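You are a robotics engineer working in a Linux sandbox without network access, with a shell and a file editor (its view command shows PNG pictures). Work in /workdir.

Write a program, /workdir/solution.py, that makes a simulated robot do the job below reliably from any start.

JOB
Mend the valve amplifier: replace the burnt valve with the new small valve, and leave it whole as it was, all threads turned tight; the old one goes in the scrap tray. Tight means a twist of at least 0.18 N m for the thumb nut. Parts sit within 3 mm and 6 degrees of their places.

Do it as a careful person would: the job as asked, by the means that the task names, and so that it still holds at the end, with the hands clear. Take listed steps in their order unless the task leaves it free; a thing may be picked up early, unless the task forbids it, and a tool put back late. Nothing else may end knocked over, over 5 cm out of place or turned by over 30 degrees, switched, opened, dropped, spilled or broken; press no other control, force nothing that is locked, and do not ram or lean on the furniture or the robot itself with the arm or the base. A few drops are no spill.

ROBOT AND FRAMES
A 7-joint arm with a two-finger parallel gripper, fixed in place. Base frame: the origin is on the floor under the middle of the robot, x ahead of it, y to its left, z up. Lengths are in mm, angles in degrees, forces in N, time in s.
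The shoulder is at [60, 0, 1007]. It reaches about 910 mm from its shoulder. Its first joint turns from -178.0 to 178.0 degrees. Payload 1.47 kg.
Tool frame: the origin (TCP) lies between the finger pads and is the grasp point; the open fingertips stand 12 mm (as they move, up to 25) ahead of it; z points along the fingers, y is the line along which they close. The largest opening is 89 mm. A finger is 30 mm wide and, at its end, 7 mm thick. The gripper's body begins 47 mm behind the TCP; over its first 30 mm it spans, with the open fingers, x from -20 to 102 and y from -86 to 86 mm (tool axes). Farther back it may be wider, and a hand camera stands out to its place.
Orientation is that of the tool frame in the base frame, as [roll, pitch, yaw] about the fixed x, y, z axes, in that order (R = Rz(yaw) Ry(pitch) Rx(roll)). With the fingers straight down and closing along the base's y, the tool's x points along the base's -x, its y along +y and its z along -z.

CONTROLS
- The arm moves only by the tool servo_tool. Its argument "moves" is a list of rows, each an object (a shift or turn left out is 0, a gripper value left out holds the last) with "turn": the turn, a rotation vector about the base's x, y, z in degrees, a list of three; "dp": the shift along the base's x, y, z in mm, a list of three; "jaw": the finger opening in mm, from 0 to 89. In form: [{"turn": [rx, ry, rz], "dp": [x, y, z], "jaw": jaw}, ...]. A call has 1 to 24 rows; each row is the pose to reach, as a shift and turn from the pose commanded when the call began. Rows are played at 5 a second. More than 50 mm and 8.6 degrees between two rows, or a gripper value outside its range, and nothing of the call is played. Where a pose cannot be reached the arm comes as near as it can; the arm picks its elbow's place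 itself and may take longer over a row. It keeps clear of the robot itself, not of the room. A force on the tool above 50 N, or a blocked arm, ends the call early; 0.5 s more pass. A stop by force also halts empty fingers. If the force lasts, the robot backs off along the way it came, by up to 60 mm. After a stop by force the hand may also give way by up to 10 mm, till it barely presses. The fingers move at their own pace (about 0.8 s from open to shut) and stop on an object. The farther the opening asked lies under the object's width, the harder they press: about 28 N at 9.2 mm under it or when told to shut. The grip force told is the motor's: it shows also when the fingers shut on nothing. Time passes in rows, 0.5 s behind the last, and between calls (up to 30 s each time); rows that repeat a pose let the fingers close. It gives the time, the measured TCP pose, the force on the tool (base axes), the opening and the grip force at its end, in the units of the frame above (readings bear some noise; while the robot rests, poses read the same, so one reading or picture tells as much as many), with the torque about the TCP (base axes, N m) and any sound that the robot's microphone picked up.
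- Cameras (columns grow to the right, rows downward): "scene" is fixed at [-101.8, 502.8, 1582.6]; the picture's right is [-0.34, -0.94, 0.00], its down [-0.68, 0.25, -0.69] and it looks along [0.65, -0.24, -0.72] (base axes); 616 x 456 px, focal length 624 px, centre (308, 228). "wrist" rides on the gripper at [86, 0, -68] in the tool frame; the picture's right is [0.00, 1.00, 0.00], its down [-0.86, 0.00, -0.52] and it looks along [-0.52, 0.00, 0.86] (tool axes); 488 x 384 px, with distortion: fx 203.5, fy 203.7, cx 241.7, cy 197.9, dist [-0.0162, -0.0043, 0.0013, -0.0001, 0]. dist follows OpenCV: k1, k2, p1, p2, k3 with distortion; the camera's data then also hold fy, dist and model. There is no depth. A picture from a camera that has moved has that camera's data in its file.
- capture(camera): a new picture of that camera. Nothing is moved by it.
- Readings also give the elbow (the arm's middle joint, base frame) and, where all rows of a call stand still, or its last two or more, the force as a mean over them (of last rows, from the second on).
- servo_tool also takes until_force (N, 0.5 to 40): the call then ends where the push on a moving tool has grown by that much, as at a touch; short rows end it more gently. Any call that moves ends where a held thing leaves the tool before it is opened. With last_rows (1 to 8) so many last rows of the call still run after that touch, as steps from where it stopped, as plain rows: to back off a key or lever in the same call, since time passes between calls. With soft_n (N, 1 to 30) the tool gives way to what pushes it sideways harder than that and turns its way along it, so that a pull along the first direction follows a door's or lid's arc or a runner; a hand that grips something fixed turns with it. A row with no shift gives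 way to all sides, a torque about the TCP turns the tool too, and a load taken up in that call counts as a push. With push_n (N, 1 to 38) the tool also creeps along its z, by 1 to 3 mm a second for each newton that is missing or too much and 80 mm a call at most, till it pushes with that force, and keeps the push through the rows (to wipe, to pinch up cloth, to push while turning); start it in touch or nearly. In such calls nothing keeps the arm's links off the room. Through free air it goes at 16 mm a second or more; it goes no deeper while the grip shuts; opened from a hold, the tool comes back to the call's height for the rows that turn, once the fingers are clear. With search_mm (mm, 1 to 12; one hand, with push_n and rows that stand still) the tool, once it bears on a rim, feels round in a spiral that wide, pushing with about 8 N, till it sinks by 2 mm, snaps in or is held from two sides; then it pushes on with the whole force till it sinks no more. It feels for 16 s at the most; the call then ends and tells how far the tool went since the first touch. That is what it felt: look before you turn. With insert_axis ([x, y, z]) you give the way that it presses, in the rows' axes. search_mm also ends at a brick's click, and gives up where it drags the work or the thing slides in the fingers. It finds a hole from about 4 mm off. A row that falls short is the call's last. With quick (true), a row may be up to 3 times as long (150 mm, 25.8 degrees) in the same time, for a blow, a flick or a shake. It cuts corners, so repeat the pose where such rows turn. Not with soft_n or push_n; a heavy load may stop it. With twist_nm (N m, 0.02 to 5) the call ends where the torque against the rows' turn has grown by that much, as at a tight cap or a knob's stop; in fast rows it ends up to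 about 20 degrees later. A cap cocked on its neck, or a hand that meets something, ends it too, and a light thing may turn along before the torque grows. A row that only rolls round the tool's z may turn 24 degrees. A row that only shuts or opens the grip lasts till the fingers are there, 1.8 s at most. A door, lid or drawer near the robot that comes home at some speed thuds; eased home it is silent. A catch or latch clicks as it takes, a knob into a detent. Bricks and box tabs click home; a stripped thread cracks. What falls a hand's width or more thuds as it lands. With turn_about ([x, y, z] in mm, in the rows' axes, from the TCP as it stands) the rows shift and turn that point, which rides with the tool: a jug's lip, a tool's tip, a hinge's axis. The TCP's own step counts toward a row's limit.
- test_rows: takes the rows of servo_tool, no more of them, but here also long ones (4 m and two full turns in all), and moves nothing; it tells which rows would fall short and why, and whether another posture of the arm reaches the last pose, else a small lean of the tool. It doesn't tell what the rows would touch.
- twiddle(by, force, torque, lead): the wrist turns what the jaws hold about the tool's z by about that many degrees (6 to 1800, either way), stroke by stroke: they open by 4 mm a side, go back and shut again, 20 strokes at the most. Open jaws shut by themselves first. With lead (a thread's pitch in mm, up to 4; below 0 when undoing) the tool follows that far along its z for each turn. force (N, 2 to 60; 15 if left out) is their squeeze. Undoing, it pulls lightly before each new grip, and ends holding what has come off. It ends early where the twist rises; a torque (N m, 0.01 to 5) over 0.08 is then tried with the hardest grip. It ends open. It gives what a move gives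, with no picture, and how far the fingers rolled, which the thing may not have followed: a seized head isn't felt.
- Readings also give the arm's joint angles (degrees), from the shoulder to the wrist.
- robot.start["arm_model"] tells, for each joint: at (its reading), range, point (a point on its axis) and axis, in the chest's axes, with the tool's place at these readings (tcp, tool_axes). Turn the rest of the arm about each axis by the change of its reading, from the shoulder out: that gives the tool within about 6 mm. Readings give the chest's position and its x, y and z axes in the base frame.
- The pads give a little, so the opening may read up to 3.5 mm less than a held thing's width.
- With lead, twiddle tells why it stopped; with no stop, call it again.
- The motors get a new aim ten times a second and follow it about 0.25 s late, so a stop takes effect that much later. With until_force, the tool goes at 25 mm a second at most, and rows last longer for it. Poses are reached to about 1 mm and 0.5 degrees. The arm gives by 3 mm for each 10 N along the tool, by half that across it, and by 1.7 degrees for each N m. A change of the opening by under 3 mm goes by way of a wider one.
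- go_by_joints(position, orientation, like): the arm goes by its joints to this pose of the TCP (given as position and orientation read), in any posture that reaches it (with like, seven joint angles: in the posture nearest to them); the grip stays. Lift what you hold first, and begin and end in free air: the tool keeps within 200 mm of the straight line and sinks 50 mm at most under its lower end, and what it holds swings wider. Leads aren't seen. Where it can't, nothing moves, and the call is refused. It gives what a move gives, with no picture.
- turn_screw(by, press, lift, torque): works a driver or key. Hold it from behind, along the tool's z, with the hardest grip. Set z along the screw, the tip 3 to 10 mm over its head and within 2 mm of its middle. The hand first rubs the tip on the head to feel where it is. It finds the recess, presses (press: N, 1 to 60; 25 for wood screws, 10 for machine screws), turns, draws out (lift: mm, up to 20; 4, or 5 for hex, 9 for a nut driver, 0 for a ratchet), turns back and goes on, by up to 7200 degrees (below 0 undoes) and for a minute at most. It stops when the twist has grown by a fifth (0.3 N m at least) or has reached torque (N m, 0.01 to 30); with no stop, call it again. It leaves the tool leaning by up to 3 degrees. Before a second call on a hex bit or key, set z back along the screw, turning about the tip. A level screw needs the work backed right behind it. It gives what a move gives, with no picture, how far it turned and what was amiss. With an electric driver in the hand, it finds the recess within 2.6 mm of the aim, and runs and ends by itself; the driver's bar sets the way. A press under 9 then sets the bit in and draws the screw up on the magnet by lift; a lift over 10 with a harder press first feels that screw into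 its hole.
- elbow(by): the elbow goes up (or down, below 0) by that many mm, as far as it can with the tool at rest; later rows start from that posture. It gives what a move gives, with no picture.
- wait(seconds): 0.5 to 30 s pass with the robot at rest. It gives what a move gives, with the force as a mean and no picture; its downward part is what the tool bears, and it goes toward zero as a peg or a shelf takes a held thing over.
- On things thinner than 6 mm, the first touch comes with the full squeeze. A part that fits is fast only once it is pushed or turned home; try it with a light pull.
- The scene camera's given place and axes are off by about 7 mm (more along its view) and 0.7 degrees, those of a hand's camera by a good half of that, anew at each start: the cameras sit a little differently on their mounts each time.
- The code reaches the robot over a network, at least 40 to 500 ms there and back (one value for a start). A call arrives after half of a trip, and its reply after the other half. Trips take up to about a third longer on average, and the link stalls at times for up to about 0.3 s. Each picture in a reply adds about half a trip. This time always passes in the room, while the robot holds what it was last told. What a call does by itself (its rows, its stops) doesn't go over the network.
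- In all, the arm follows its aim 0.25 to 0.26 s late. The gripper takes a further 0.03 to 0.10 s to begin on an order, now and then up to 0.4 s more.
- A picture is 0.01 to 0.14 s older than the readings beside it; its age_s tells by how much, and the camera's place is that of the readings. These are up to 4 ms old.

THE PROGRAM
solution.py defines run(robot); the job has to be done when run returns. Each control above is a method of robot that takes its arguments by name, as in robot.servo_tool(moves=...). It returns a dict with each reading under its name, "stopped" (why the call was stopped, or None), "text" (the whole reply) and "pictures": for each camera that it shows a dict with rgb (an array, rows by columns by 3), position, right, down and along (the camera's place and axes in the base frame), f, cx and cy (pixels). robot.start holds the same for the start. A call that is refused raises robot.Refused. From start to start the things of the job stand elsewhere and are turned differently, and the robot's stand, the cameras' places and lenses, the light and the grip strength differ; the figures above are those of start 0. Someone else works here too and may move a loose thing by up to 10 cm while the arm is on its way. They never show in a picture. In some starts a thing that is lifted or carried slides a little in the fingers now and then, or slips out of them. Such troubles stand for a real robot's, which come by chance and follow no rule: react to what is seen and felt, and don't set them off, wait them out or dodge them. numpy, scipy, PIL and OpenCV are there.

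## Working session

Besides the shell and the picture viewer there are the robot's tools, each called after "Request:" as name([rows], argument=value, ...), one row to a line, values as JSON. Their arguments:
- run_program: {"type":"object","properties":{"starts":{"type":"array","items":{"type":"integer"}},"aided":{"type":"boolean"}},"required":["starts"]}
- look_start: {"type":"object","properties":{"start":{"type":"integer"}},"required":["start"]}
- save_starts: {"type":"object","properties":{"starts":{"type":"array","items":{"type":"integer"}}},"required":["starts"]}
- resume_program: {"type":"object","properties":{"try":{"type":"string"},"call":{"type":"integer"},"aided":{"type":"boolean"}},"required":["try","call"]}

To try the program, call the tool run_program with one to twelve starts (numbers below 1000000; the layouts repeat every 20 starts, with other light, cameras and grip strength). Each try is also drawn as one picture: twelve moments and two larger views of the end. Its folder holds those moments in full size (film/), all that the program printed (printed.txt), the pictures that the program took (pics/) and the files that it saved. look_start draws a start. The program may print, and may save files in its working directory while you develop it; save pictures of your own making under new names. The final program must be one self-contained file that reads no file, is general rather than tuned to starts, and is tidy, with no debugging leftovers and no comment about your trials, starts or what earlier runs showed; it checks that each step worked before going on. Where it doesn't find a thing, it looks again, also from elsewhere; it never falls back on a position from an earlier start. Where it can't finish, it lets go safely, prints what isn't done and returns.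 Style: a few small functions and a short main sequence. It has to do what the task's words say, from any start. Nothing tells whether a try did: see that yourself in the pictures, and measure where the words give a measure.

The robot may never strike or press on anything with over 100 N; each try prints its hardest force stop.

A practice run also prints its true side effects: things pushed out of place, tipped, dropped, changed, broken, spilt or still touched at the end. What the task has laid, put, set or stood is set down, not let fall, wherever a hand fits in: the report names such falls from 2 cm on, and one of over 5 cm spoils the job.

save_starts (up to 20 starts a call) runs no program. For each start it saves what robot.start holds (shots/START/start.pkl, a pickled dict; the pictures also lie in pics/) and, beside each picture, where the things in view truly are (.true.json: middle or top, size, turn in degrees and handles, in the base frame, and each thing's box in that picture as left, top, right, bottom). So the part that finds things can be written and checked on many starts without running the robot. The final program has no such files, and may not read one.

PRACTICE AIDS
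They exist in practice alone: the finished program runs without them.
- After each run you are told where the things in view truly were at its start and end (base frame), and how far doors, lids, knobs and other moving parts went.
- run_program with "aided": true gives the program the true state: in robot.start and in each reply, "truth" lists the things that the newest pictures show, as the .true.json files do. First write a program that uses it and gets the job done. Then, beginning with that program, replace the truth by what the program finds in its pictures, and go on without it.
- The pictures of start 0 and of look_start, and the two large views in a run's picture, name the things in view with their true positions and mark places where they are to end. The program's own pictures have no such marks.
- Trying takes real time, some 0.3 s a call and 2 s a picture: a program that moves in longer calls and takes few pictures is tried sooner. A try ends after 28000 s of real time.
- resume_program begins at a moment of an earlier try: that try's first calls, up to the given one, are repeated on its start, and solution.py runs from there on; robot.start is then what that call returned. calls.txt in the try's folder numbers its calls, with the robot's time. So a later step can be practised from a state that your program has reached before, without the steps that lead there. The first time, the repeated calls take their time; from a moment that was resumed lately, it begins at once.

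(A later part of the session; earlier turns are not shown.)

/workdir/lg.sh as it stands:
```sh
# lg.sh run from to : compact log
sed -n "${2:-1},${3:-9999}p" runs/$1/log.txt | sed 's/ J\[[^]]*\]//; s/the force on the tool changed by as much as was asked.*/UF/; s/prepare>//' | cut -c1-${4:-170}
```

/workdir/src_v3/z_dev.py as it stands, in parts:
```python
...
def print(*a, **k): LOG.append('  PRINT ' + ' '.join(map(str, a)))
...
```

Request:
run_program(starts=[60,61,62,63,64,65,67,68,69,70,71,72], aided=true)

```text
start 60: the program ran to its end; ended at 987 s after 508 calls; force stops 0; side effects: none; picture: runs/038_start60/film.png
truly, at the start (base frame, mm): valve amplifier middle [506.0, 400.0, 819.0], turned -46.0 degrees; valve cage middle [486.0, 380.0, 838.0], turned -46.0 degrees; small valve middle [366.0, 520.0, 777.0], turned -57.0 degrees; shield can middle [458.0, 409.0, 833.0], turned -46.0 degrees; thumb nut middle [433.0, 435.0, 884.0], turned -46.0 degrees; thumb nut middle [539.0, 326.0, 884.0], turned -46.0 degrees; scrap top [750.0, 307.0, 754.0], turned -53.0 degrees
truly, at the end (base frame, mm): valve amplifier middle [505.0, 399.0, 819.0], turned -46.0 degrees; valve cage middle [484.0, 380.0, 838.0], turned -45.0 degrees; thumb nut middle [432.0, 434.0, 884.0], turned 155.0 degrees; thumb nut middle [538.0, 325.0, 884.0], turned 154.0 degrees; burnt valve middle [755.0, 308.0, 781.0], turned 113.0 degrees; scrap top [750.0, 307.0, 754.0], turned -53.0 degrees
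truly, parts that move: white disc case lid turns from 0 (shut) to 170 (open) degrees: -0 at the start, -0 to -0 on the way, -0 at the end; black disc case lid turns from 0 (shut) to 170 (open) degrees: -0 at the start, -0 to -0 on the way, -0 at the end
0 troubles; Done.

start 61: the program ran to its end; ended at 1030 s after 512 calls; force stops 0; side effects: none; picture: runs/038_start61/film.png
truly, at the start (base frame, mm): valve amplifier middle [418.0, 350.0, 819.0], turned -52.0 degrees; valve cage middle [396.0, 333.0, 838.0], turned -52.0 degrees; small valve middle [519.0, 475.0, 777.0], turned 48.0 degrees; shield can middle [371.0, 364.0, 833.0], turned -52.0 degrees; thumb nut middle [349.0, 392.0, 884.0], turned -52.0 degrees; thumb nut middle [443.0, 273.0, 884.0], turned -52.0 degrees; scrap top [572.0, 187.0, 754.0], turned -84.0 degrees
truly, at the end (base frame, mm): valve amplifier middle [417.0, 349.0, 819.0], turned -52.0 degrees; valve cage middle [395.0, 332.0, 838.0], turned -52.0 degrees; thumb nut middle [348.0, 391.0, 884.0], turned 152.0 degrees; thumb nut middle [442.0, 272.0, 884.0], turned 133.0 degrees; burnt valve middle [573.0, 187.0, 781.0], turned -160.0 degrees; scrap top [572.0, 187.0, 754.0], turned -84.0 degrees; scrap tray middle [572.0, 187.0, 764.0], turned -84.0 degrees
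truly, parts that move: black disc case lid turns from 0 (shut) to 170 (open) degrees: -0 at the start, -0 to -0 on the way, -0 at the end
0 troubles; Done.

start 62: the program ran to its end; ended at 1070 s after 539 calls; force stops 0; side effects: none; picture: runs/038_start62/film.png
truly, at the start (base frame, mm): valve amplifier middle [488.0, 361.0, 819.0], turned -60.0 degrees; valve cage middle [464.0, 347.0, 838.0], turned -60.0 degrees; small valve middle [285.0, 540.0, 777.0], turned 94.0 degrees; shield can middle [444.0, 382.0, 833.0], turned -60.0 degrees; thumb nut middle [426.0, 413.0, 884.0], turned -60.0 degrees; thumb nut middle [502.0, 282.0, 884.0], turned -60.0 degrees; scrap top [627.0, 165.0, 754.0], turned -65.0 degrees; valve holder middle [314.0, 461.0, 762.0], turned -30.0 degrees
truly, at the end (base frame, mm): valve amplifier middle [488.0, 361.0, 819.0], turned -60.0 degrees; valve cage middle [465.0, 348.0, 838.0], turned -60.0 degrees; thumb nut middle [425.0, 413.0, 884.0], turned 136.0 degrees; thumb nut middle [502.0, 281.0, 884.0], turned 58.0 degrees; burnt valve middle [627.0, 165.0, 781.0], turned -164.0 degrees; scrap top [627.0, 165.0, 754.0], turned -65.0 degrees; scrap tray middle [627.0, 165.0, 764.0], turned -65.0 degrees; amplifier leaflet middle [643.0, 532.0, 883.0], turned -49.0 degrees
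0 troubles; Done.

start 63: the program ran to its end; ended at 1034 s after 527 calls; force stops 0; side effects: none; picture: runs/038_start63/film.png
truly, at the start (base frame, mm): valve amplifier middle [470.0, 401.0, 819.0], turned 7.0 degrees; valve cage middle [473.0, 373.0, 838.0], turned 7.0 degrees; tall valve middle [473.0, 373.0, 838.0], turned 7.0 degrees; tall valve middle [513.0, 377.0, 838.0], turned 7.0 degrees; small valve middle [351.0, 525.0, 777.0], turned -61.0 degrees; shield can middle [434.0, 368.0, 833.0], turned 7.0 degrees; thumb nut middle [398.0, 364.0, 884.0], turned 7.0 degrees; thumb nut middle [549.0, 382.0, 884.0], turned 7.0 degrees; scrap top [638.0, 225.0, 754.0], turned -64.0 degrees
truly, at the end (base frame, mm): valve amplifier middle [470.0, 400.0, 819.0], turned 7.0 degrees; valve cage middle [473.0, 373.0, 838.0], turned 7.0 degrees; thumb nut middle [398.0, 364.0, 884.0], turned -166.0 degrees; thumb nut middle [549.0, 382.0, 884.0], turned -159.0 degrees; burnt valve middle [638.0, 223.0, 781.0], turned 21.0 degrees; scrap top [638.0, 225.0, 754.0], turned -64.0 degrees; scrap tray middle [638.0, 225.0, 764.0], turned -64.0 degrees
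0 troubles; Done.

start 64: the program ran to its end; ended at 1270 s after 601 calls; force stops 0; side effects: none; picture: runs/038_start64/film.png
truly, at the start (base frame, mm): valve amplifier middle [380.0, 437.0, 819.0], turned -45.0 degrees; valve cage middle [360.0, 417.0, 838.0], turned -45.0 degrees; small valve middle [280.0, 611.0, 760.0], turned 112.0 degrees; shield can middle [332.0, 445.0, 833.0], turned -45.0 degrees; thumb nut middle [306.0, 470.0, 884.0], turned -45.0 degrees; thumb nut middle [415.0, 363.0, 884.0], turned -45.0 degrees; scrap top [565.0, 275.0, 754.0], turned -65.0 degrees
truly, at the end (base frame, mm): valve amplifier middle [380.0, 436.0, 819.0], turned -44.0 degrees; valve cage middle [361.0, 417.0, 838.0], turned -44.0 degrees; thumb nut middle [306.0, 469.0, 884.0], turned 144.0 degrees; thumb nut middle [415.0, 363.0, 884.0], turned 148.0 degrees; burnt valve middle [564.0, 276.0, 781.0], turned -151.0 degrees; scrap top [565.0, 275.0, 754.0], turned -65.0 degrees; amplifier leaflet middle [502.0, 613.0, 883.0], turned -44.0 degrees; scrap tray middle [565.0, 275.0, 764.0], turned -65.0 degrees
truly, parts that move: disc writer lid turns from 0 (shut) to 100 (open) degrees: -0 at the start, -0 to -0 on the way, -0 at the end; black disc case lid turns from 0 (shut) to 170 (open) degrees: -0 at the start, -0 to -0 on the way, -0 at the end
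0 troubles; Done.

start 65: the program ran to its end; ended at 998 s after 516 calls; force stops 0; side effects: none; picture: runs/038_start65/film.png
truly, at the start (base frame, mm): valve amplifier middle [410.0, 373.0, 819.0], turned -37.0 degrees; valve cage middle [393.0, 350.0, 838.0], turned -37.0 degrees; small valve middle [253.0, 666.0, 777.0], turned 122.0 degrees; shield can middle [361.0, 375.0, 833.0], turned -37.0 degrees; thumb nut middle [332.0, 397.0, 884.0], turned -37.0 degrees; thumb nut middle [453.0, 304.0, 884.0], turned -37.0 degrees; scrap top [545.0, 203.0, 754.0], turned -67.0 degrees; valve holder middle [277.0, 558.0, 762.0], turned -71.0 degrees
truly, at the end (base frame, mm): valve amplifier middle [409.0, 372.0, 819.0], turned -37.0 degrees; valve cage middle [391.0, 350.0, 838.0], turned -37.0 degrees; shield can middle [360.0, 373.0, 833.0], turned -32.0 degrees; thumb nut middle [331.0, 395.0, 884.0], turned 151.0 degrees; thumb nut middle [452.0, 303.0, 884.0], turned 155.0 degrees; burnt valve middle [544.0, 202.0, 781.0], turned 23.0 degrees; scrap top [545.0, 203.0, 754.0], turned -67.0 degrees; scrap tray middle [545.0, 203.0, 764.0], turned -67.0 degrees; amplifier leaflet middle [532.0, 590.0, 883.0], turned -45.0 degrees
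truly, parts that move: disc writer lid turns from 0 (shut) to 100 (open) degrees: -0 at the start, -0 to -0 on the way, -0 at the end; disc write button slides from 0 (shut) to 2 (open) mm: -0 at the start, -0 to -0 on the way, -0 at the end
0 troubles; Done.

start 67: the program ran to its end; ended at 1153 s after 570 calls; force stops 0; side effects: none; picture: runs/038_start67/film.png
truly, at the start (base frame, mm): valve amplifier middle [525.0, 406.0, 819.0], turned -34.0 degrees; valve cage middle [509.0, 383.0, 838.0], turned -34.0 degrees; small valve middle [413.0, 514.0, 777.0], turned 180.0 degrees; shield can middle [476.0, 405.0, 833.0], turned -34.0 degrees; thumb nut middle [446.0, 425.0, 884.0], turned -34.0 degrees; thumb nut middle [573.0, 341.0, 884.0], turned -34.0 degrees; scrap top [679.0, 205.0, 754.0], turned -61.0 degrees
truly, at the end (base frame, mm): valve amplifier middle [525.0, 406.0, 819.0], turned -34.0 degrees; valve cage middle [510.0, 383.0, 838.0], turned -34.0 degrees; thumb nut middle [446.0, 424.0, 884.0], turned 156.0 degrees; thumb nut middle [573.0, 341.0, 884.0], turned 151.0 degrees; burnt valve middle [678.0, 206.0, 781.0], turned 19.0 degrees; scrap top [679.0, 205.0, 754.0], turned -61.0 degrees; scrap tray middle [679.0, 205.0, 764.0], turned -61.0 degrees
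truly, parts that move: disc write button slides from 0 (shut) to 2 (open) mm: -0 at the start, -0 to -0 on the way, -0 at the end
1 troubles; Done.

start 68: the program ran to its end; ended at 1134 s after 530 calls; force stops 0; side effects: none; picture: runs/038_start68/film.png
truly, at the start (base frame, mm): valve amplifier middle [230.0, 351.0, 819.0], turned -39.0 degrees; valve cage middle [212.0, 329.0, 838.0], turned -39.0 degrees; small valve middle [214.0, 630.0, 777.0], turned -54.0 degrees; thumb nut middle [153.0, 377.0, 884.0], turned -39.0 degrees; thumb nut middle [271.0, 282.0, 884.0], turned -39.0 degrees; scrap top [509.0, 266.0, 754.0], turned -74.0 degrees; valve holder middle [119.0, 483.0, 762.0], turned -41.0 degrees; orange patch lead middle [-156.0, 718.0, 754.0]
truly, at the end (base frame, mm): valve amplifier middle [229.0, 350.0, 819.0], turned -38.0 degrees; valve cage middle [213.0, 328.0, 838.0], turned -38.0 degrees; shield can middle [180.0, 352.0, 833.0], turned -40.0 degrees; thumb nut middle [152.0, 375.0, 884.0], turned 159.0 degrees; thumb nut middle [271.0, 281.0, 884.0], turned 155.0 degrees; burnt valve middle [510.0, 266.0, 781.0], turned -150.0 degrees; scrap top [509.0, 266.0, 754.0], turned -74.0 degrees; amplifier leaflet middle [472.0, 576.0, 883.0], turned -46.0 degrees; scrap tray middle [509.0, 266.0, 764.0], turned -74.0 degrees
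truly, parts that move: disc write button slides from 0 (shut) to 2 (open) mm: -0 at the start, -0 to -0 on the way, -0 at the end; disc writer lid turns from 0 (shut) to 100 (open) degrees: -0 at the start, -0 to -0 on the way, -0 at the end; black disc case lid turns from 0 (shut) to 170 (open) degrees: -0 at the start, -0 to -0 on the way, -0 at the end
0 troubles; Done.

start 69: the program ran to its end; ended at 1258 s after 642 calls; force stops 0; side effects: none; picture: runs/038_start69/film.png
truly, at the start (base frame, mm): valve amplifier middle [438.0, 403.0, 819.0], turned -55.0 degrees; valve cage middle [415.0, 387.0, 838.0], turned -55.0 degrees; tall valve middle [415.0, 387.0, 838.0], turned -55.0 degrees; tall valve middle [438.0, 354.0, 838.0], turned -55.0 degrees; small valve middle [372.0, 530.0, 761.0], turned -57.0 degrees; shield can middle [393.0, 420.0, 833.0], turned -55.0 degrees; thumb nut middle [372.0, 449.0, 884.0], turned -55.0 degrees; thumb nut middle [458.0, 324.0, 884.0], turned -55.0 degrees; scrap top [604.0, 253.0, 754.0], turned -23.0 degrees; scrap tray middle [604.0, 253.0, 764.0], turned -23.0 degrees
truly, at the end (base frame, mm): valve amplifier middle [438.0, 402.0, 819.0], turned -55.0 degrees; valve cage middle [416.0, 386.0, 838.0], turned -55.0 degrees; shield can middle [392.0, 419.0, 833.0], turned -55.0 degrees; thumb nut middle [372.0, 449.0, 884.0], turned 163.0 degrees; thumb nut middle [458.0, 324.0, 884.0], turned 142.0 degrees; burnt valve middle [603.0, 252.0, 781.0], turned -155.0 degrees; scrap top [604.0, 253.0, 754.0], turned -23.0 degrees; scrap tray middle [604.0, 253.0, 764.0], turned -23.0 degrees; amplifier leaflet middle [542.0, 621.0, 883.0], turned -47.0 degrees
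truly, parts that move: disc write button slides from 0 (shut) to 2 (open) mm: -0 at the start, -0 to -0 on the way, -0 at the end; disc writer lid turns from 0 (shut) to 100 (open) degrees: -0 at the start, -0 to -0 on the way, -0 at the end
1 troubles; Done.

start 70: the program ran to its end; ended at 1057 s after 526 calls; force stops 0; side effects: none; picture: runs/038_start70/film.png
truly, at the start (base frame, mm): valve amplifier middle [622.0, 11.0, 819.0], turned -95.0 degrees; valve cage middle [594.0, 13.0, 838.0], turned -95.0 degrees; tall valve middle [594.0, 13.0, 838.0], turned -95.0 degrees; tall valve middle [590.0, -27.0, 838.0], turned -95.0 degrees; small valve middle [735.0, -67.0, 777.0], turned -83.0 degrees; shield can middle [597.0, 53.0, 833.0], turned -95.0 degrees; thumb nut middle [600.0, 89.0, 884.0], turned -95.0 degrees; thumb nut middle [587.0, -62.0, 884.0], turned -95.0 degrees; scrap top [733.0, -233.0, 754.0], turned -113.0 degrees
truly, at the end (base frame, mm): valve amplifier middle [620.0, 11.0, 819.0], turned -95.0 degrees; valve cage middle [592.0, 12.0, 838.0], turned -95.0 degrees; thumb nut middle [599.0, 89.0, 884.0], turned 107.0 degrees; thumb nut middle [586.0, -62.0, 884.0], turned 92.0 degrees; burnt valve middle [732.0, -233.0, 781.0], turned 161.0 degrees; scrap top [733.0, -233.0, 754.0], turned -113.0 degrees
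truly, parts that move: black disc case lid turns from 0 (shut) to 170 (open) degrees: -0 at the start, -0 to -0 on the way, -0 at the end
0 troubles; Done.

start 71: the program ran to its end; ended at 1115 s after 514 calls; force stops 0; side effects: none; picture: runs/038_start71/film.png
truly, at the start (base frame, mm): valve amplifier middle [207.0, 453.0, 819.0], turned -47.0 degrees; valve cage middle [187.0, 433.0, 838.0], turned -47.0 degrees; small valve middle [346.0, 581.0, 777.0], turned -86.0 degrees; shield can middle [159.0, 462.0, 833.0], turned -47.0 degrees; thumb nut middle [135.0, 488.0, 884.0], turned -47.0 degrees; thumb nut middle [239.0, 378.0, 884.0], turned -47.0 degrees; scrap top [624.0, 263.0, 754.0], turned -44.0 degrees
truly, at the end (base frame, mm): valve amplifier middle [207.0, 452.0, 819.0], turned -47.0 degrees; valve cage middle [186.0, 433.0, 838.0], turned -47.0 degrees; shield can middle [159.0, 462.0, 833.0], turned -54.0 degrees; thumb nut middle [134.0, 488.0, 884.0], turned 145.0 degrees; thumb nut middle [239.0, 377.0, 884.0], turned 147.0 degrees; burnt valve middle [623.0, 263.0, 781.0], turned 160.0 degrees; scrap top [624.0, 263.0, 754.0], turned -44.0 degrees; valve holder middle [281.0, 556.0, 762.0], turned -36.0 degrees; amplifier leaflet middle [533.0, 590.0, 883.0], turned -45.0 degrees
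truly, parts that move: disc write button slides from 0 (shut) to 2 (open) mm: -0 at the start, -0 to -0 on the way, -0 at the end; disc writer lid turns from 0 (shut) to 100 (open) degrees: -0 at the start, -0 to -0 on the way, -0 at the end; white disc case lid turns from 0 (shut) to 170 (open) degrees: -0 at the start, -0 to -0 on the way, -0 at the end
0 troubles; Done.

start 72: the program ran to its end; ended at 1066 s after 554 calls; force stops 0; side effects: none; picture: runs/038_start72/film.png
truly, at the start (base frame, mm): valve amplifier middle [499.0, 490.0, 819.0], turned -12.0 degrees; valve cage middle [493.0, 462.0, 838.0], turned -12.0 degrees; tall valve middle [493.0, 462.0, 838.0], turned -12.0 degrees; tall valve middle [532.0, 454.0, 838.0], turned -12.0 degrees; small valve middle [411.0, 726.0, 777.0], turned 61.0 degrees; shield can middle [454.0, 471.0, 833.0], turned -12.0 degrees; thumb nut middle [419.0, 479.0, 884.0], turned -12.0 degrees; thumb nut middle [567.0, 446.0, 884.0], turned -12.0 degrees; scrap top [666.0, 319.0, 754.0], turned -40.0 degrees; scrap tray middle [666.0, 319.0, 764.0], turned -40.0 degrees
truly, at the end (base frame, mm): valve amplifier middle [498.0, 489.0, 819.0], turned -13.0 degrees; valve cage middle [491.0, 461.0, 838.0], turned -12.0 degrees; tall valve middle [492.0, 461.0, 838.0], turned -13.0 degrees; tall valve middle [531.0, 453.0, 838.0], turned -13.0 degrees; shield can middle [453.0, 470.0, 833.0], turned -24.0 degrees; thumb nut middle [418.0, 478.0, 884.0], turned -170.0 degrees; thumb nut middle [566.0, 445.0, 884.0], turned -163.0 degrees; burnt valve middle [665.0, 320.0, 781.0], turned 27.0 degrees; scrap top [666.0, 319.0, 754.0], turned -40.0 degrees
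truly, parts that move: disc writer lid turns from 0 (shut) to 100 (open) degrees: -0 at the start, -0 to -0 on the way, -0 at the end
0 troubles; Done.
```

```bash
cd /workdir; python3 mg.py 038; grep -l crack runs/03[6-8]*/log.txt; grep -ho "heard: [a-z, ]*" runs/03[6-8]*/log.txt | sort | uniq -c
for r in 037_start53 037_start56 038_start62 038_start63; do echo $r; python3 - $r <<'E'
import sys,re
L=open(f'runs/{sys.argv[1]}/log.txt').read().split('\n')
for i,l in enumerate(L):
    if l.startswith('  # stroke True') or l.startswith('  # down thumb') and 'screw_on' in L[i-1] or l.startswith('  # searched'): print(l)
    if l.startswith('  # twist') and not any(x.startswith('  # twist') for x in L[i+1:i+3]): print(l)
E
done
```

```text
038_67@329  the fingers met something over the cage
038_69@430  the thumb nut is not between the fingers
swings [8, 6, 9, 7, 5, 8, 5, 11, 9, 4, 9, 3]
amp q                    n 122 min    1.00 (038_60@113) med    1.00 max    1.00 (038_72@57)
amp shift                n 122 min    0.03 (038_64@302) med    0.26 max    1.10 (038_72@469)
amp turn                 n 122 min    0.00 (038_64@509) med    0.08 max    0.54 (038_68@444)
cage q                   n  15 min    0.97 (038_71@330) med    1.00 max    1.00 (038_72@352)
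closer                   n  67 min    0.40 (038_61@294) med    0.56 max    0.69 (038_62@33)
down fit cage xy         n  13 min    0.22 (038_63@344) med    0.87 max    1.55 (038_72@367)
down fit cage z          n  13 min   -0.19 (038_67@361) med    0.27 max    0.97 (038_68@345)
down fit can xy          n  12 min    0.12 (038_63@313) med    0.87 max    1.53 (038_60@301)
down fit can z           n  12 min   -0.70 (038_65@310) med   -0.10 max    0.50 (038_63@313)
down fit new xy          n  12 min    0.20 (038_64@347) med    0.52 max    1.32 (038_67@279)
down fit new z           n  12 min   -1.10 (038_61@272) med    0.10 max    1.00 (038_63@283)
down make_ new xy        n   5 min    0.26 (038_69@77) med    0.60 max    1.43 (038_64@75)
down make_ new z         n   5 min   -0.91 (038_69@50) med    0.10 max    0.62 (038_64@75)
down scrap burnt xy      n  12 min    0.32 (038_62@251) med    0.69 max    2.94 (038_60@240)
down scrap burnt z       n  12 min   -0.90 (038_62@251) med   -0.10 max    0.70 (038_63@247)
down screw nut xy        n  25 min    0.09 (038_67@507) med    0.68 max    1.87 (038_67@418)
down screw nut z         n  25 min   -0.70 (038_61@365) med   -0.10 max    6.40 (038_64@534)
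down take_ cage xy       n  12 min    0.16 (038_60@200) med    1.10 max    1.49 (038_69@269)
down take_ cage z        n  12 min   -0.01 (038_62@212) med    0.73 max    0.93 (038_69@269)
down take_ can xy        n  12 min    0.25 (038_71@226) med    0.81 max    1.27 (038_69@285)
down take_ can z         n  12 min   -0.10 (038_68@223) med    0.60 max    1.00 (038_65@225)
down take_ nut xy        n  24 min    0.18 (038_60@182) med    0.90 max    2.42 (038_70@108)
down take_ nut z         n  24 min   -0.20 (038_67@111) med    0.60 max    2.80 (038_64@253)
find_amp                 n  13 min    0.88 (038_67@4) med    1.00 max    1.00 (038_72@4)
hold q                   n  72 min    1.00 (038_60@192) med    1.00 max    1.00 (038_72@367)
pull fast                n 240 min  -11.10 (038_62@117) med   -6.89 max   -2.78 (038_70@62)
pull free                n  24 min   -1.84 (038_72@123) med   -0.50 max    0.30 (038_70@102)
run down                 n  24 min 1936.00 (038_68@426) med 1940.80 max 1945.40 (038_61@494)
searched z               n   5 min   -0.80 (038_62@385) med   -0.30 max    0.40 (038_64@535)
seat z                   n  24 min  902.30 (038_72@448) med  903.40 max  904.70 (038_70@423)
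twist last               n  24 min    0.21 (038_70@520) med    0.37 max    0.41 (038_61@414)
twist max                n  24 min    0.32 (038_70@520) med    0.37 max    0.41 (038_61@414)
twist n                  n  24 min    2.00 (038_61@414) med    5.00 max    9.00 (038_70@520)
     70 heard: pop
     66 heard: snap 
037_start53
  # down thumb nut [0.23 0.04 0.00]
  # stroke True 1937.1 [491.4 526.5 904.3]
  # twist [0.07 0.11 0.13 0.24 0.26 0.36]
  # down thumb nut [0.89 -0.11 0.40]
  # stroke True 1945.2 [522.8 374.7 904.5]
  # twist [0.12 0.12 0.30 0.33 0.32 0.20 0.16 0.10 0.12 0.21]
037_start56
  # down thumb nut [-0.40 -0.83 0.00]
  # stroke True 1941.5 [338.6 501.8 902.9]
  # twist [0.21 0.36]
  # down thumb nut [-0.10 -0.74 0.30]
  # stroke True 1943.5 [347.8 350.2 903.9]
  # twist [0.11 0.29 0.38]
038_start62
  # down thumb nut [-0.69 -0.11 4.30]
  # searched [-1.84 -0.35 -0.80]
  # stroke True 1942.2 [425.9 412.7 904.1]
  # twist [0.05 0.23 0.26 0.36]
  # down thumb nut [-0.31 -0.84 4.70]
  # searched [-1.01 -1.27 -0.50]
  # stroke True 1940.8 [502.0 281.0 903.0]
  # twist [0.02 0.18 0.20 0.35]
038_start63
  # down thumb nut [-0.55 -0.03 -0.70]
  # stroke True 1941.9 [398.3 363.5 903.4]
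  # twist [0.17 0.27 0.22 0.38]
  # down thumb nut [0.24 0.06 5.20]
  # searched [-1.23 -0.05 0.40]
  # stroke True 1939.3 [549.2 381.1 904.7]
  # twist [0.10 0.09 0.16 0.18 0.25 0.27 0.37]
```

```bash
cd /workdir && grep -n -B9 -A14 "# TROUBLE" runs/038_start67/log.txt | sed 's/ J\[[^]]*\]//; s/the force on the tool changed by as much as was asked.*/UF/; s/fit>//; s/press_home>//; s/amplifier\[[^]]*\]//' | cut -c1-150; echo; grep -n -B12 -A8 "# TROUBLE" runs/038_start69/log.txt | sed 's/ J\[[^]]*\]//; s/the force on the tool changed by as much as was asked.*/UF/; s/screw_on>//; s/press_home>//; s/amplifier\[[^]]*\]//' | cut -c1-150
```

```text
379-323 upright_grasp>plan_grasp>locate>inspect_cage>views_around>look_from>look PIC 36  cage[204 621 788 77 0] valve[476 405 833 160 1] can[476 405 8
380-324 upright_grasp>plan_grasp>locate>inspect_cage>views_around>look_from>travel>glide t646 [98.7 579.3 999.4] F[-0.10 -0.50 -0.70] T0.02 w88.2 
381-325 upright_grasp>plan_grasp>locate>inspect_cage>views_around>look_from>look PIC 37  cage[204 621 788 77 0] valve[509 383 838 -34 0] valve[543 361
382-  # cage [203.7 622.2 788.0] [204.5 622.3 787.5] 77.0 [0.01 -0.00 1.00] 1.00
383-  # grasp cage [204.4 622.2 811.5] 0.07 -1.00 70.0 True
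384-326 take>close_on>travel>straighten>glide t650 [99.2 577.9 1142.7] F[0.10 0.10 0.60] T-0.03 w70.5 
385-327 take>close_on>travel>straighten t653 [91.7 478.8 1140.3] F[0.80 0.00 0.20] T0.02 w70.5 
386-328 take>close_on>travel>glide t656 [206.6 622.1 976.2] F[-0.40 0.80 -0.40] T-0.01 w70.5 
387-329 take>close_on>glide t662 [202.1 623.7 844.6] F[-0.90 0.10 0.90] T-0.01 w70.5 stopped in row 17: UF
388:  # TROUBLE the fingers met something over the cage
389-  PRINT Trouble: the fingers met something over the cage.
390-330 recover>free_hand>glide t665 [202.9 622.5 973.4] F[0.70 -0.10 -0.80] T-0.01 w70.5 
391-331 check_amp>look_from>travel>glide t668 [459.9 309.7 974.9] F[-0.20 0.30 -0.10] T0.0 w88.8 
392-332 check_amp>look_from>look PIC 38  cage[273 683 788 77 0] valve[509 383 838 -34 0] valve[543 361 838 -34 0] valve[476 405 833 160 1] can[476 405
393-  # amp [0.04 -0.31 0.00] -0.11 1.00
394-333 upright_grasp>plan_grasp>locate>inspect_cage>views_around>look_from>travel>glide t672 [280.6 535.9 1002.2] F[-1.00 -0.50 0.30] T0.01 w88.8 
395-334 upright_grasp>plan_grasp>locate>inspect_cage>views_around>look_from>look PIC 39  cage[273 683 788 77 0] valve[476 405 833 160 1] nut[317 453 7
396-335 upright_grasp>plan_grasp>locate>inspect_cage>views_around>look_from>travel>glide t676 [302.2 681.8 999.8] F[-0.30 -0.60 -0.20] T-0.01 w88.8 
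397-336 upright_grasp>plan_grasp>locate>inspect_cage>views_around>look_from>look PIC 40  cage[273 683 788 77 0] valve[476 405 833 160 1] nut[317 453 7
398-337 upright_grasp>plan_grasp>locate>inspect_cage>views_around>look_from>travel>glide t680 [144.0 720.7 997.4] F[0.40 -0.70 -1.20] T-0.01 w88.8 
399-338 upright_grasp>plan_grasp>locate>inspect_cage>views_around>look_from>look PIC 41  cage[273 683 788 77 0] valve[476 405 833 160 1] can[476 405 8
400-339 upright_grasp>plan_grasp>locate>inspect_cage>views_around>look_from>travel>glide t684 [97.9 580.3 1001.3] F[-0.40 0.60 -0.70] T0.03 w88.8 
401-340 upright_grasp>plan_grasp>locate>inspect_cage>views_around>look_from>look PIC 42  cage[273 683 788 77 0] valve[509 383 838 -34 0] valve[543 361
402-  # cage [204.5 622.3 787.5] [273.8 683.2 787.6] 76.6 [-0.00 -0.01 1.00] 1.00

496-421 upright_grasp>plan_grasp>locate>inspect_round>side_views>look_from>travel>glide t842 [225.8 614.9 974.4] F[1.30 0.00 -0.30] T0.03 w88.4 
497-422 upright_grasp>plan_grasp>locate>inspect_round>side_views>look_from>travel>glide t848 [227.4 612.4 974.4] F[-0.10 0.20 0.40] T0.01 w88.4 
498-423 upright_grasp>plan_grasp>locate>inspect_round>side_views>look_from>travel>glide t850 [225.3 613.2 848.4] F[-0.50 0.40 -0.20] T0.01 w88.4 
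499-424 upright_grasp>plan_grasp>locate>inspect_round>side_views>look_from>look PIC 54  cage[416 386 838 -56 0] valve[392 420 832 -163 0] can[392 420 
500-  # closer [226.7 612.9 758.0] [0.00 0.00 1.00] 0.57 4
501-  # grasp thumb nut [226.7 612.9 777.0] 0.22 -1.00 45.4 True
502-425 take>close_on>travel>glide t852 [226.1 614.0 975.9] F[0.80 0.60 -0.90] T-0.01 w88.4 
503-426 take>close_on>travel>glide t856 [227.5 612.2 974.0] F[0.50 0.10 -0.30] T0.03 w46.1 
504-427 take>close_on>glide t865 [225.5 612.8 777.1] F[-0.40 0.70 0.50] T-0.01 w46.1 
505-428 take>close_on>settle t865 [227.0 613.4 777.1] F[-0.30 0.80 0.40] T0.03 w46.1 
506-429 take>close_on>grip>set_jaw>rest t867 [227.1 613.4 777.0] F[-0.21 -0.01 -0.04] T0.0 w14.0 
507-430 take>close_on>grip>set_jaw>rest t868 [227.1 613.4 777.0] F[-0.21 0.16 -0.10] T0.0 w45.0 
508:  # TROUBLE the thumb nut is not between the fingers
509-  PRINT Trouble: the thumb nut is not between the fingers.
510-431 recover>free_hand>glide t872 [227.3 611.8 974.2] F[-0.20 -1.10 0.60] T0.01 w45.0 
511-432 check_amp>look_from>travel>glide t874 [340.7 333.8 973.5] F[-0.60 -0.50 0.80] T-0.01 w88.6 
512-433 check_amp>look_from>look PIC 55  cage[416 386 838 -56 0] valve[392 420 832 -163 0] can[392 420 833 -55 0] nut[251 702 758 67 0] nut[268 402 75
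513-  # amp [0.05 0.11 0.00] -0.10 1.00
514-434 upright_grasp>plan_grasp>locate>inspect_round>close_views>look_from>travel>glide t878 [227.5 614.3 926.6] F[0.20 0.30 0.50] T-0.01 w88.6 
515-435 upright_grasp>plan_grasp>locate>inspect_round>close_views>look_from>look PIC 56  cage[416 386 838 -56 0] valve[392 420 832 -163 0] can[392 420
516-436 upright_grasp>plan_grasp>locate>inspect_round>close_views>look_from>travel>glide t879 [226.8 614.1 975.2] F[0.20 0.30 -0.10] T-0.01 w88.6 
```

```bash
cd /workdir && cat mk.sh && wc -l src/*.py && grep -n "note(" src/[a-y]_*.py | head -80
```

```text
cd /workdir; cat src/[a-y]_*.py $1 src/z_dev.py > solution.py; python3 -m pyflakes solution.py 2>/dev/null | head; python3 -c "import solution"; wc -l solution.py
  178 src/a_geo.py
  128 src/b_view.py
   95 src/c_amp.py
   88 src/d_mat.py
  155 src/e_parts.py
  183 src/f_room.py
  164 src/g_arm.py
  229 src/h_bench.py
  310 src/i_hands.py
   40 src/z_dev.py
 1570 total
src/h_bench.py:52:            note('find_amp', aim, score)
src/h_bench.py:81:        note('amp', amp.position - bench.amp.position, amp.heading - bench.amp.heading, quality)
src/h_bench.py:153:        note('inspect', point, spot.position, spot.axes[:, 2], match)
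src/h_bench.py:162:    note('closer', spot.position, spot.axes[:, 2], match, len(views))
src/h_bench.py:177:        note('cage', near, spot.position, spot.heading, spot.axes[2], quality)
src/h_bench.py:227:    note('hold', seen.position, turn_between(hold.axes, seen.axes), quality)
src/i_hands.py:51:    note('grasp', part.name, grasp.pose.position, grasp.pose.roll, grasp.pose.axes[2, 2], grasp.opening, grasp.upright)
src/i_hands.py:106:    note('down', arm.load.name, miss)
src/i_hands.py:130:    note('park', spot.position, bench.mat.inward(spot.position)[:2], spot.axes[2])
src/i_hands.py:146:        note('searched', miss)
src/i_hands.py:157:    note('pull', arm.push, arm.pose.z - before)
src/i_hands.py:189:        note('stroke', stopped, turned, arm.pose.position)
src/i_hands.py:204:            note('twist', twists)
src/i_hands.py:294:            note('TROUBLE', trouble)
```

```bash
cd /workdir && cat src/a_*.py src/b_*.py src/c_*.py
```

```text
"""Replace the burnt valve of the valve amplifier with the new small valve.

Lengths are in mm and angles in degrees. A box is (x0, x1, y0, y1, z0, z1) in the frame
of the thing that it belongs to, and a solid is a level pose with its boxes.
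"""
import contextlib
import itertools
import math
from collections import namedtuple
from functools import cached_property

import cv2
import numpy as np
from scipy import ndimage
from scipy.optimize import least_squares
from scipy.spatial.transform import Rotation

TABLE, DECK, CAGE_TOP, STUD_TOP = 750.0, 800.0, 876.0, 888.0
SHOULDER = np.array([60.0, 0.0])
UP = np.array([0.0, 0.0, 1.0])

# The amplifier: x along its front, y toward its back, z as in the base frame.
STUDS, SOCKET, CAGE_MIDDLE = [(-76, -28), (76, -28)], (-40, -28), (0, -28)
CHASSIS = (-110, 110, -70, 70, TABLE, DECK)
FIXTURES = [(-91, -65, 32, 58, DECK, 840), (-23, 3, 32, 58, DECK, 840), (14, 92, 22, 66, DECK, 856),
            (-11, 51, -39, -17, DECK, 870), *[(x - 3, x + 3, y - 3, y + 3, DECK, STUD_TOP) for x, y in STUDS]]
DECK_SIZE, LABEL_SIZE = (218.0, 138.0), (40.0, 30.0)

# The hand behind its fingers, in the tool frame.
HAND = [(-25, 25, -52, 52, -100, -49), (-38, 38, -52, 52, -190, -100), (-46, 46, -46, 46, -300, -190)]
FITTINGS = [(-57, -30, -28, 28, -125, -84), (74, 112, -16, 16, -104, -66), (38, 80, -8, 8, -130, -88)]


class Trouble(Exception):
    """A step could not be done."""


class Shortfall(Trouble):
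    """The arm could not reach a pose in its present posture."""


# ---------------------------------------------------------------- geometry

class Pose:
    """A position, and axes as the columns of a matrix."""

    def __init__(self, position, axes=np.eye(3)):
        self.position, self.axes = np.array(position, float), axes

    def __matmul__(self, inner):
        return Pose(self.outward(inner.position), self.axes @ inner.axes)

    def outward(self, points):
        """Points of this frame, in the frame around it."""
        return self.position + np.asarray(points) @ self.axes.T

    def inward(self, points):
        return (points - self.position) @ self.axes

    def inverse(self):
        return Pose(self.inward(np.zeros(3)), self.axes.T)

    def raised(self, by):
        return Pose(self.position + by * UP, self.axes)

    def at_height(self, z):
        return Pose(at(self.position, z), self.axes)

    @property
    def z(self):
        return self.position[2]

    @property
    def heading(self):
        return heading_of(self.axes[:, 0])

    @property
    def leans(self):
        """Whether a hand at this pose is far from pointing straight down."""
        return self.axes[2, 2] > -0.9

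    @property
    def roll(self):
        """The heading, counted from the bearing at which the shoulder sees this pose."""
        return wrap(self.heading - bearing_of(self.position))


def wrap(angle):
    return (angle + 180) % 360 - 180


def unit(heading):
    return np.array([math.cos(math.radians(heading)), math.sin(math.radians(heading))])


def heading_of(vector):
    return math.degrees(math.atan2(vector[1], vector[0]))


def bearing_of(point):
    return heading_of(point[:2] - SHOULDER)


def apart(a, b=SHOULDER):
    """The level distance between points."""
    return np.linalg.norm(np.asarray(a)[..., :2] - np.asarray(b)[..., :2], axis=-1)


def polar(bearing, distance):
    return SHOULDER + distance * unit(bearing)


def at(xy, z):
    return np.array([xy[0], xy[1], z], float)


def turn(vector):
    return Rotation.from_rotvec(vector, degrees=True).as_matrix()


def turn_between(start, end):
    return Rotation.from_matrix(end @ start.T).as_rotvec(degrees=True)


def level_pose(xy, heading):
    return Pose(at(xy, 0), turn(heading * UP))


def hand_pose(position, heading, lean=0.0):
    """The tool with its fingers down and its camera toward heading; the fingers lean that way."""
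    return Pose(position, turn(heading * UP) @ np.diag([1.0, -1.0, -1.0]) @ turn([0, lean, 0]))


def grid(xs, ys, z):
    x, y = np.meshgrid(xs, ys)
    return np.stack([x, y, np.full(x.shape, float(z))], -1)


def rectangle(size, middle, step):
    """Points along a level rectangle, clear of its corners, and their outward normals."""
    points, normals = [], []
    for normal in np.array([(1, 0), (0, 1), (-1, 0), (0, -1)]):
        out, side = size if normal[0] else size[::-1]
        for s in np.linspace(3 - side / 2, side / 2 - 3, int(side / step)):
            points.append(middle + at(normal * out / 2 + s * normal[::-1], 0))
            normals.append(at(normal, 0))
    return np.array(points), np.array(normals)


def skin(boxes, step=9):
    """Points spread over the faces of boxes."""
    points = []
    for box in boxes:
        lines = [np.linspace(a, b, math.ceil((b - a) / step) + 1) for a, b in zip(box[0::2], box[1::2])]
        block = np.stack(np.meshgrid(*lines), -1).reshape(-1, 3)
        points.append(block[((block == box[0::2]) | (block == box[1::2])).any(1)])
    return np.vstack(points)


def hidden(eye, points, boxes, margin):
    """Which points lie in or behind one of the boxes, as seen from eye."""
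    rays = points - eye
    rays = np.where(np.abs(rays) < 1e-6, 1e-6, rays)
    result = np.zeros(points.shape[:-1], bool)
    for box in boxes:
        a = (np.array(box[0::2]) - margin - eye) / rays
        b = (np.array(box[1::2]) + margin - eye) / rays
        enter, leave = np.minimum(a, b).max(-1), np.maximum(a, b).min(-1)
        result |= (enter < leave) & (enter < 1) & (leave > 0)
    return result


def finger_boxes(opening):
    tip = np.interp(opening, [0, 20, 35, 50, 60, 89], [24.4, 25.3, 24.5, 23.1, 21.2, 12.3])
    y = opening / 2
    one = [(-15, 15, y, y + 7, tip - 43, tip), (-8, 8, y, y + 15, tip - 43, tip - 7),
           (-15, 15, y - 5, y + 22, tip - 70, tip - 43), (-8, 8, y, min(y + 48, 86), -100, tip - 62)]
    return one + [(x0, x1, -y1, -y0, z0, z1) for x0, x1, y0, y1, z0, z1 in one]


# ---------------------------------------------------------------- pictures

class View:
    """A picture, with its camera and the hand that carried it."""

    def __init__(self, picture, tool, opening, mount):
        self.rgb = np.asarray(picture['rgb'], np.float32)
        self.grey = self.rgb.mean(2)
        self.focal = np.array([picture['f'], picture.get('fy', picture['f'])])
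        self.centre = np.array([picture['cx'], picture['cy']])
        self.dist = np.array(picture.get('dist', np.zeros(5)), float)
        self.given = Pose(picture['position'], np.array([picture['right'], picture['down'], picture['along']]).T)
        self.hand = (tool, finger_boxes(opening) + HAND[:1])
        self.correct(mount)

    def correct(self, mount):
        """Apply the camera's shift and turn on its mount."""
        self.camera = self.given @ Pose(mount[:3], turn(mount[3:]))
        self.eye = self.camera.position

    def excess(self, channel):
        """A channel's excess over blue, which a white sheen leaves as it is; what glares counts as yellow."""
        own, blue = self.rgb[..., channel], self.rgb[..., 2]
        excess = np.maximum(own - np.median((own + 5) / (blue + 5)) * blue, 3 * (self.rgb[..., :2].min(2) - 210))
        return cv2.GaussianBlur(excess, (0, 0), 0.9)

    @cached_property
    def warm(self):
        return self.excess(0)

    @cached_property
    def golden(self):
        """The share of yellow in each pixel, which a shadow leaves as it is."""
        return np.clip(self.excess(1) / (self.grey + 15), 0, 1)

    @cached_property
    def slopes(self):
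        """The relative change of brightness to the right and downward."""
        return np.stack(np.gradient(cv2.GaussianBlur(np.log(self.grey + 10), (0, 0), 0.7))[::-1], -1)

    def project(self, points):
        p = self.camera.inward(points)
        depth = np.maximum(p[..., 2], 1e-3)
        x, y = np.clip(p[..., 0] / depth, -2, 2), np.clip(p[..., 1] / depth, -2, 2)
        k1, k2, p1, p2, k3 = self.dist
        r = x * x + y * y
        gain = 1 + r * (k1 + r * (k2 + r * k3))
        u = x * gain + 2 * p1 * x * y + p2 * (r + 2 * x * x)
        v = y * gain + p1 * (r + 2 * y * y) + 2 * p2 * x * y
        return np.stack([u, v], -1) * self.focal + self.centre

    def shows(self, points, solids=(), margin=3, border=4):
        """Which points lie in the picture, behind neither the hand nor one of the solids."""
        pixels = self.project(points)
        shown = ((pixels > border) & (pixels < np.array(self.grey.shape[::-1]) - border - 1)).all(-1)
        shown &= self.camera.inward(points)[..., 2] > 10
        for (pose, boxes), spare in [(self.hand, 2), *[(solid, margin) for solid in solids]]:
            shown &= ~hidden(pose.inward(self.eye), pose.inward(points), boxes, spare)
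        return shown

    def sample(self, image, points):
        return read_pixels(image, self.project(points))


def read_pixels(image, pixels):
    flat = pixels.reshape(-1, 2).astype(np.float32)
    rows = np.pad(flat, ((0, -len(flat) % 512 or 512), (0, 0))).reshape(-1, 512, 2)
    values = cv2.remap(np.asarray(image, np.float32), rows, None, cv2.INTER_LINEAR, borderMode=cv2.BORDER_REPLICATE)
    return values.reshape(-1, *image.shape[2:])[:len(flat)].reshape(pixels.shape[:-1] + image.shape[2:])


# What a view should show of a flat thing's outline: points and outward normals in that thing's frame.
Sight = namedtuple('Sight', 'view image points normals')


def find_edges(sight, pose, reach):
    """Near each point of a sight, the strongest step from bright inside to dark outside."""
    view, image, points, normals = sight
    pixels, along, out = (view.project(pose.outward(points + step)) for step in (0, np.cross(UP, normals), normals))
    along = (along - pixels) / (np.linalg.norm(along - pixels, axis=1, keepdims=True) + 1e-9)
    across = along[:, ::-1] * [1, -1]
    across *= np.sign(np.sum(across * (out - pixels), 1, keepdims=True))
    steps = np.arange(-reach - 2, reach + 2.01, 0.25)
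    line = pixels[:, None] + steps[:, None] * across[:, None]
    profile = sum(read_pixels(image, line + k * along[:, None]) for k in (-1, 0, 1)) / 3
    fall = -ndimage.gaussian_filter1d(profile, 3, axis=1, order=1, mode='nearest')
    best = fall[:, 8:-8].argmax(1) + 8
    rows = np.arange(len(best))
    inner, outer = profile[rows, best - 8], profile[rows, best + 8]
    clear = (inner > 1.3 * np.maximum(outer, 0) + 8) & (best > 8) & (best < len(steps) - 9)
    return view, points[clear], (pixels + steps[best][:, None] * across)[clear], across[clear]


def solve_pose(edges, pose, freedom, slack, mount=()):
    """The pose, and if given the camera's mount, that best explain the edges, and how many agree.

    freedom tells how far the pose may well shift along, and turn about, each of its own axes.
    """
    def moved(x):
        return pose @ Pose(x[:3] * freedom[:3], turn(x[3:6] * freedom[3:]))

    def misfit(x):
        parts = []
        for view, points, pixels, across in edges:
            if len(mount):
                view.correct(x[7:])
            parts.append(np.sum((view.project(moved(x).outward(points)) - pixels) * across, 1) + x[6])
        return np.concatenate(parts)

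    def cost(x):
        off = misfit(x) / slack
        return np.concatenate([x[:6] / 2, x[6:7] - 0.3, x[7:10] / 5, x[10:] * 3,
                               slack * np.sign(off) * np.sqrt(np.log1p(off ** 2))])

    x = least_squares(cost, [0] * 6 + [0.3, *mount], x_scale='jac').x
    return moved(x), x[7:], np.sum(np.abs(misfit(x)) < 1)


def fit_outline(sights, pose, freedom):
    """The pose that fits the sights near a guess, and the share of their points that confirm it."""
    for reach in (9, 5, 3, 2):
        edges = [find_edges(sight, pose, reach) for sight in sights]
        if sum(len(points) for _, points, _, _ in edges) < 12:
            return pose, 0.0
        pose, _, good = solve_pose(edges, pose, freedom, reach / 4)
    return pose, good / sum(len(sight.points) for sight in sights)


# ---------------------------------------------------------------- finding the amplifier

ON_TABLE = np.array([30, 30, 0, 0, 0, 30])


def amp_boxes(caged):
    """What may stand on the chassis and hide it."""
    nuts = [(x - 13, x + 13, y - 13, y + 13, DECK, 892) for x, y in STUDS]
    return FIXTURES + ([(-90, 90, -53, -3, DECK, CAGE_TOP), *nuts] if caged else [(-54, -26, -42, -14, DECK, 865)])


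def deck_guesses(view, near, span):
    """The poses within span of near where a bright rectangle the size of the deck is best outlined."""
    bright = np.clip(view.grey / np.percentile(view.grey, 45) - 1.3, 0, 1)
    half = int(math.hypot(*DECK_SIZE) / 2 + 12) // 3
    steps = 3.0 * np.arange(-half - span // 3, half + span // 3 + 1)
    plane = grid(near[0] + steps, near[1] + steps, DECK)
    flat = (view.sample(bright, plane) * view.shows(plane)).astype(np.float32)
    patch = grid(*[3.0 * np.arange(-half, half + 1)] * 2, 0)
    headings, scores = np.arange(0, 180, 3), []
    for heading in headings:
        out = (np.abs(patch @ turn(heading * UP))[..., :2] - np.array(DECK_SIZE) / 2).max(-1)
        inner, outer = (out > -8) & (out < -1), (out > 1) & (out < 8)
        model = inner / inner.sum() - outer / outer.sum()
        scores.append(cv2.matchTemplate(flat, model.astype(np.float32), cv2.TM_CCORR))
    scores = np.array(scores)
    for _ in range(10):
        k, row, col = np.unravel_index(scores.argmax(), scores.shape)
        yield from (level_pose(plane[row + half, col + half], headings[k] + flip) for flip in (0, 180))
        scores[np.arange(k - 3, k + 4) % len(headings), max(row - 4, 0):row + 5, max(col - 4, 0):col + 5] = -1


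def amp_sight(view, amp, caged, label):
    """The edges of the deck, and if asked those of the cage's label, that this view shows."""
    points, normals = rectangle(DECK_SIZE, DECK * UP, 4)
    beyond = np.sum((amp.inward(view.eye) - points) * normals, 1)
    keep = ((beyond < 2) | (beyond > 70)) & view.shows(amp.outward(points), [(amp, amp_boxes(caged))], border=12)
    points, normals = points[keep], normals[keep]
    if label:
        more, outward = rectangle(LABEL_SIZE, at(CAGE_MIDDLE, CAGE_TOP + 1), 3)
        keep = view.shows(amp.outward(more), border=12)
        points, normals = np.vstack([points, more[keep]]), np.vstack([normals, outward[keep]])
    return Sight(view, view.grey, points, normals)


def fit_amp(view, amp, caged, label=False):
    """The amplifier's pose near a guess, and the share of its outline that was confirmed."""
    for _ in range(2):
        sight = amp_sight(view, amp, caged, label)
        if len(sight.points) < 45 or np.count_nonzero(sight.normals[:, :2], axis=0).min() < 8:
            return amp, 0.0
        amp, quality = fit_outline([sight], amp, ON_TABLE)
        if quality < 0.4:
            break
    return amp, quality


def amp_colours(view, amp, caged):
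    """How well the colours bear out a pose: a green deck and, on the cage, a yellow label."""
    deck = grid(np.arange(-104, 105, 6), np.arange(-64, 65, 6), DECK).reshape(-1, 3)
    deck = amp.outward(deck[~hidden(amp.inward(view.eye), deck, amp_boxes(caged), 3)])
    green = np.log((view.rgb[..., 1] + 10) / (view.rgb[..., 0] + 10))
    share = np.mean((view.sample(green, deck) > np.median(green) + 0.08) & view.shows(deck))
    if not caged:
        return share
    rings = [amp.outward(rectangle(size, at(CAGE_MIDDLE, CAGE_TOP), 3)[0]) for size in ((32, 22), (56, 42))]
    label, top = (np.median(view.sample(view.golden, ring)) for ring in rings)
    return share * np.clip((label - top) / 0.25, 0, 1)


def search_amp(view, near, span, caged, heading=None):
    """The likeliest pose of the amplifier and its score; a rough heading or the label tells front from back."""
    fits = [fit_amp(view, guess, caged, caged) for guess in deck_guesses(view, near, span)
            if heading is None or abs(wrap(guess.heading - heading)) < 80]
    fits = [(amp, quality * amp_colours(view, amp, caged)) for amp, quality in fits]
    return max(fits, key=lambda fit: fit[1], default=(None, 0.0))


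def calibrate(views, amp):
    """The amplifier's pose and the camera's mount, from views at several heights and headings."""
    mount = np.zeros(6)
    for least in (0.25, 0.45):
        fits = [(view, *search_amp(view, amp.position, 21, True, amp.heading)) for view in views]
        fits = [(view, own) for view, own, quality in fits if quality > least]
        if len(fits) < 3:
            raise Trouble('the amplifier is not seen well enough')
        for slack in (3, 0.5):
            edges = [find_edges(amp_sight(view, own, True, True), own, 3) for view, own in fits]
            amp, mount, _ = solve_pose(edges, amp, ON_TABLE, slack, mount)
            fits = [(view, amp) for view, _ in fits]
        for view in views:
            view.correct(mount)
    return amp, mount
```

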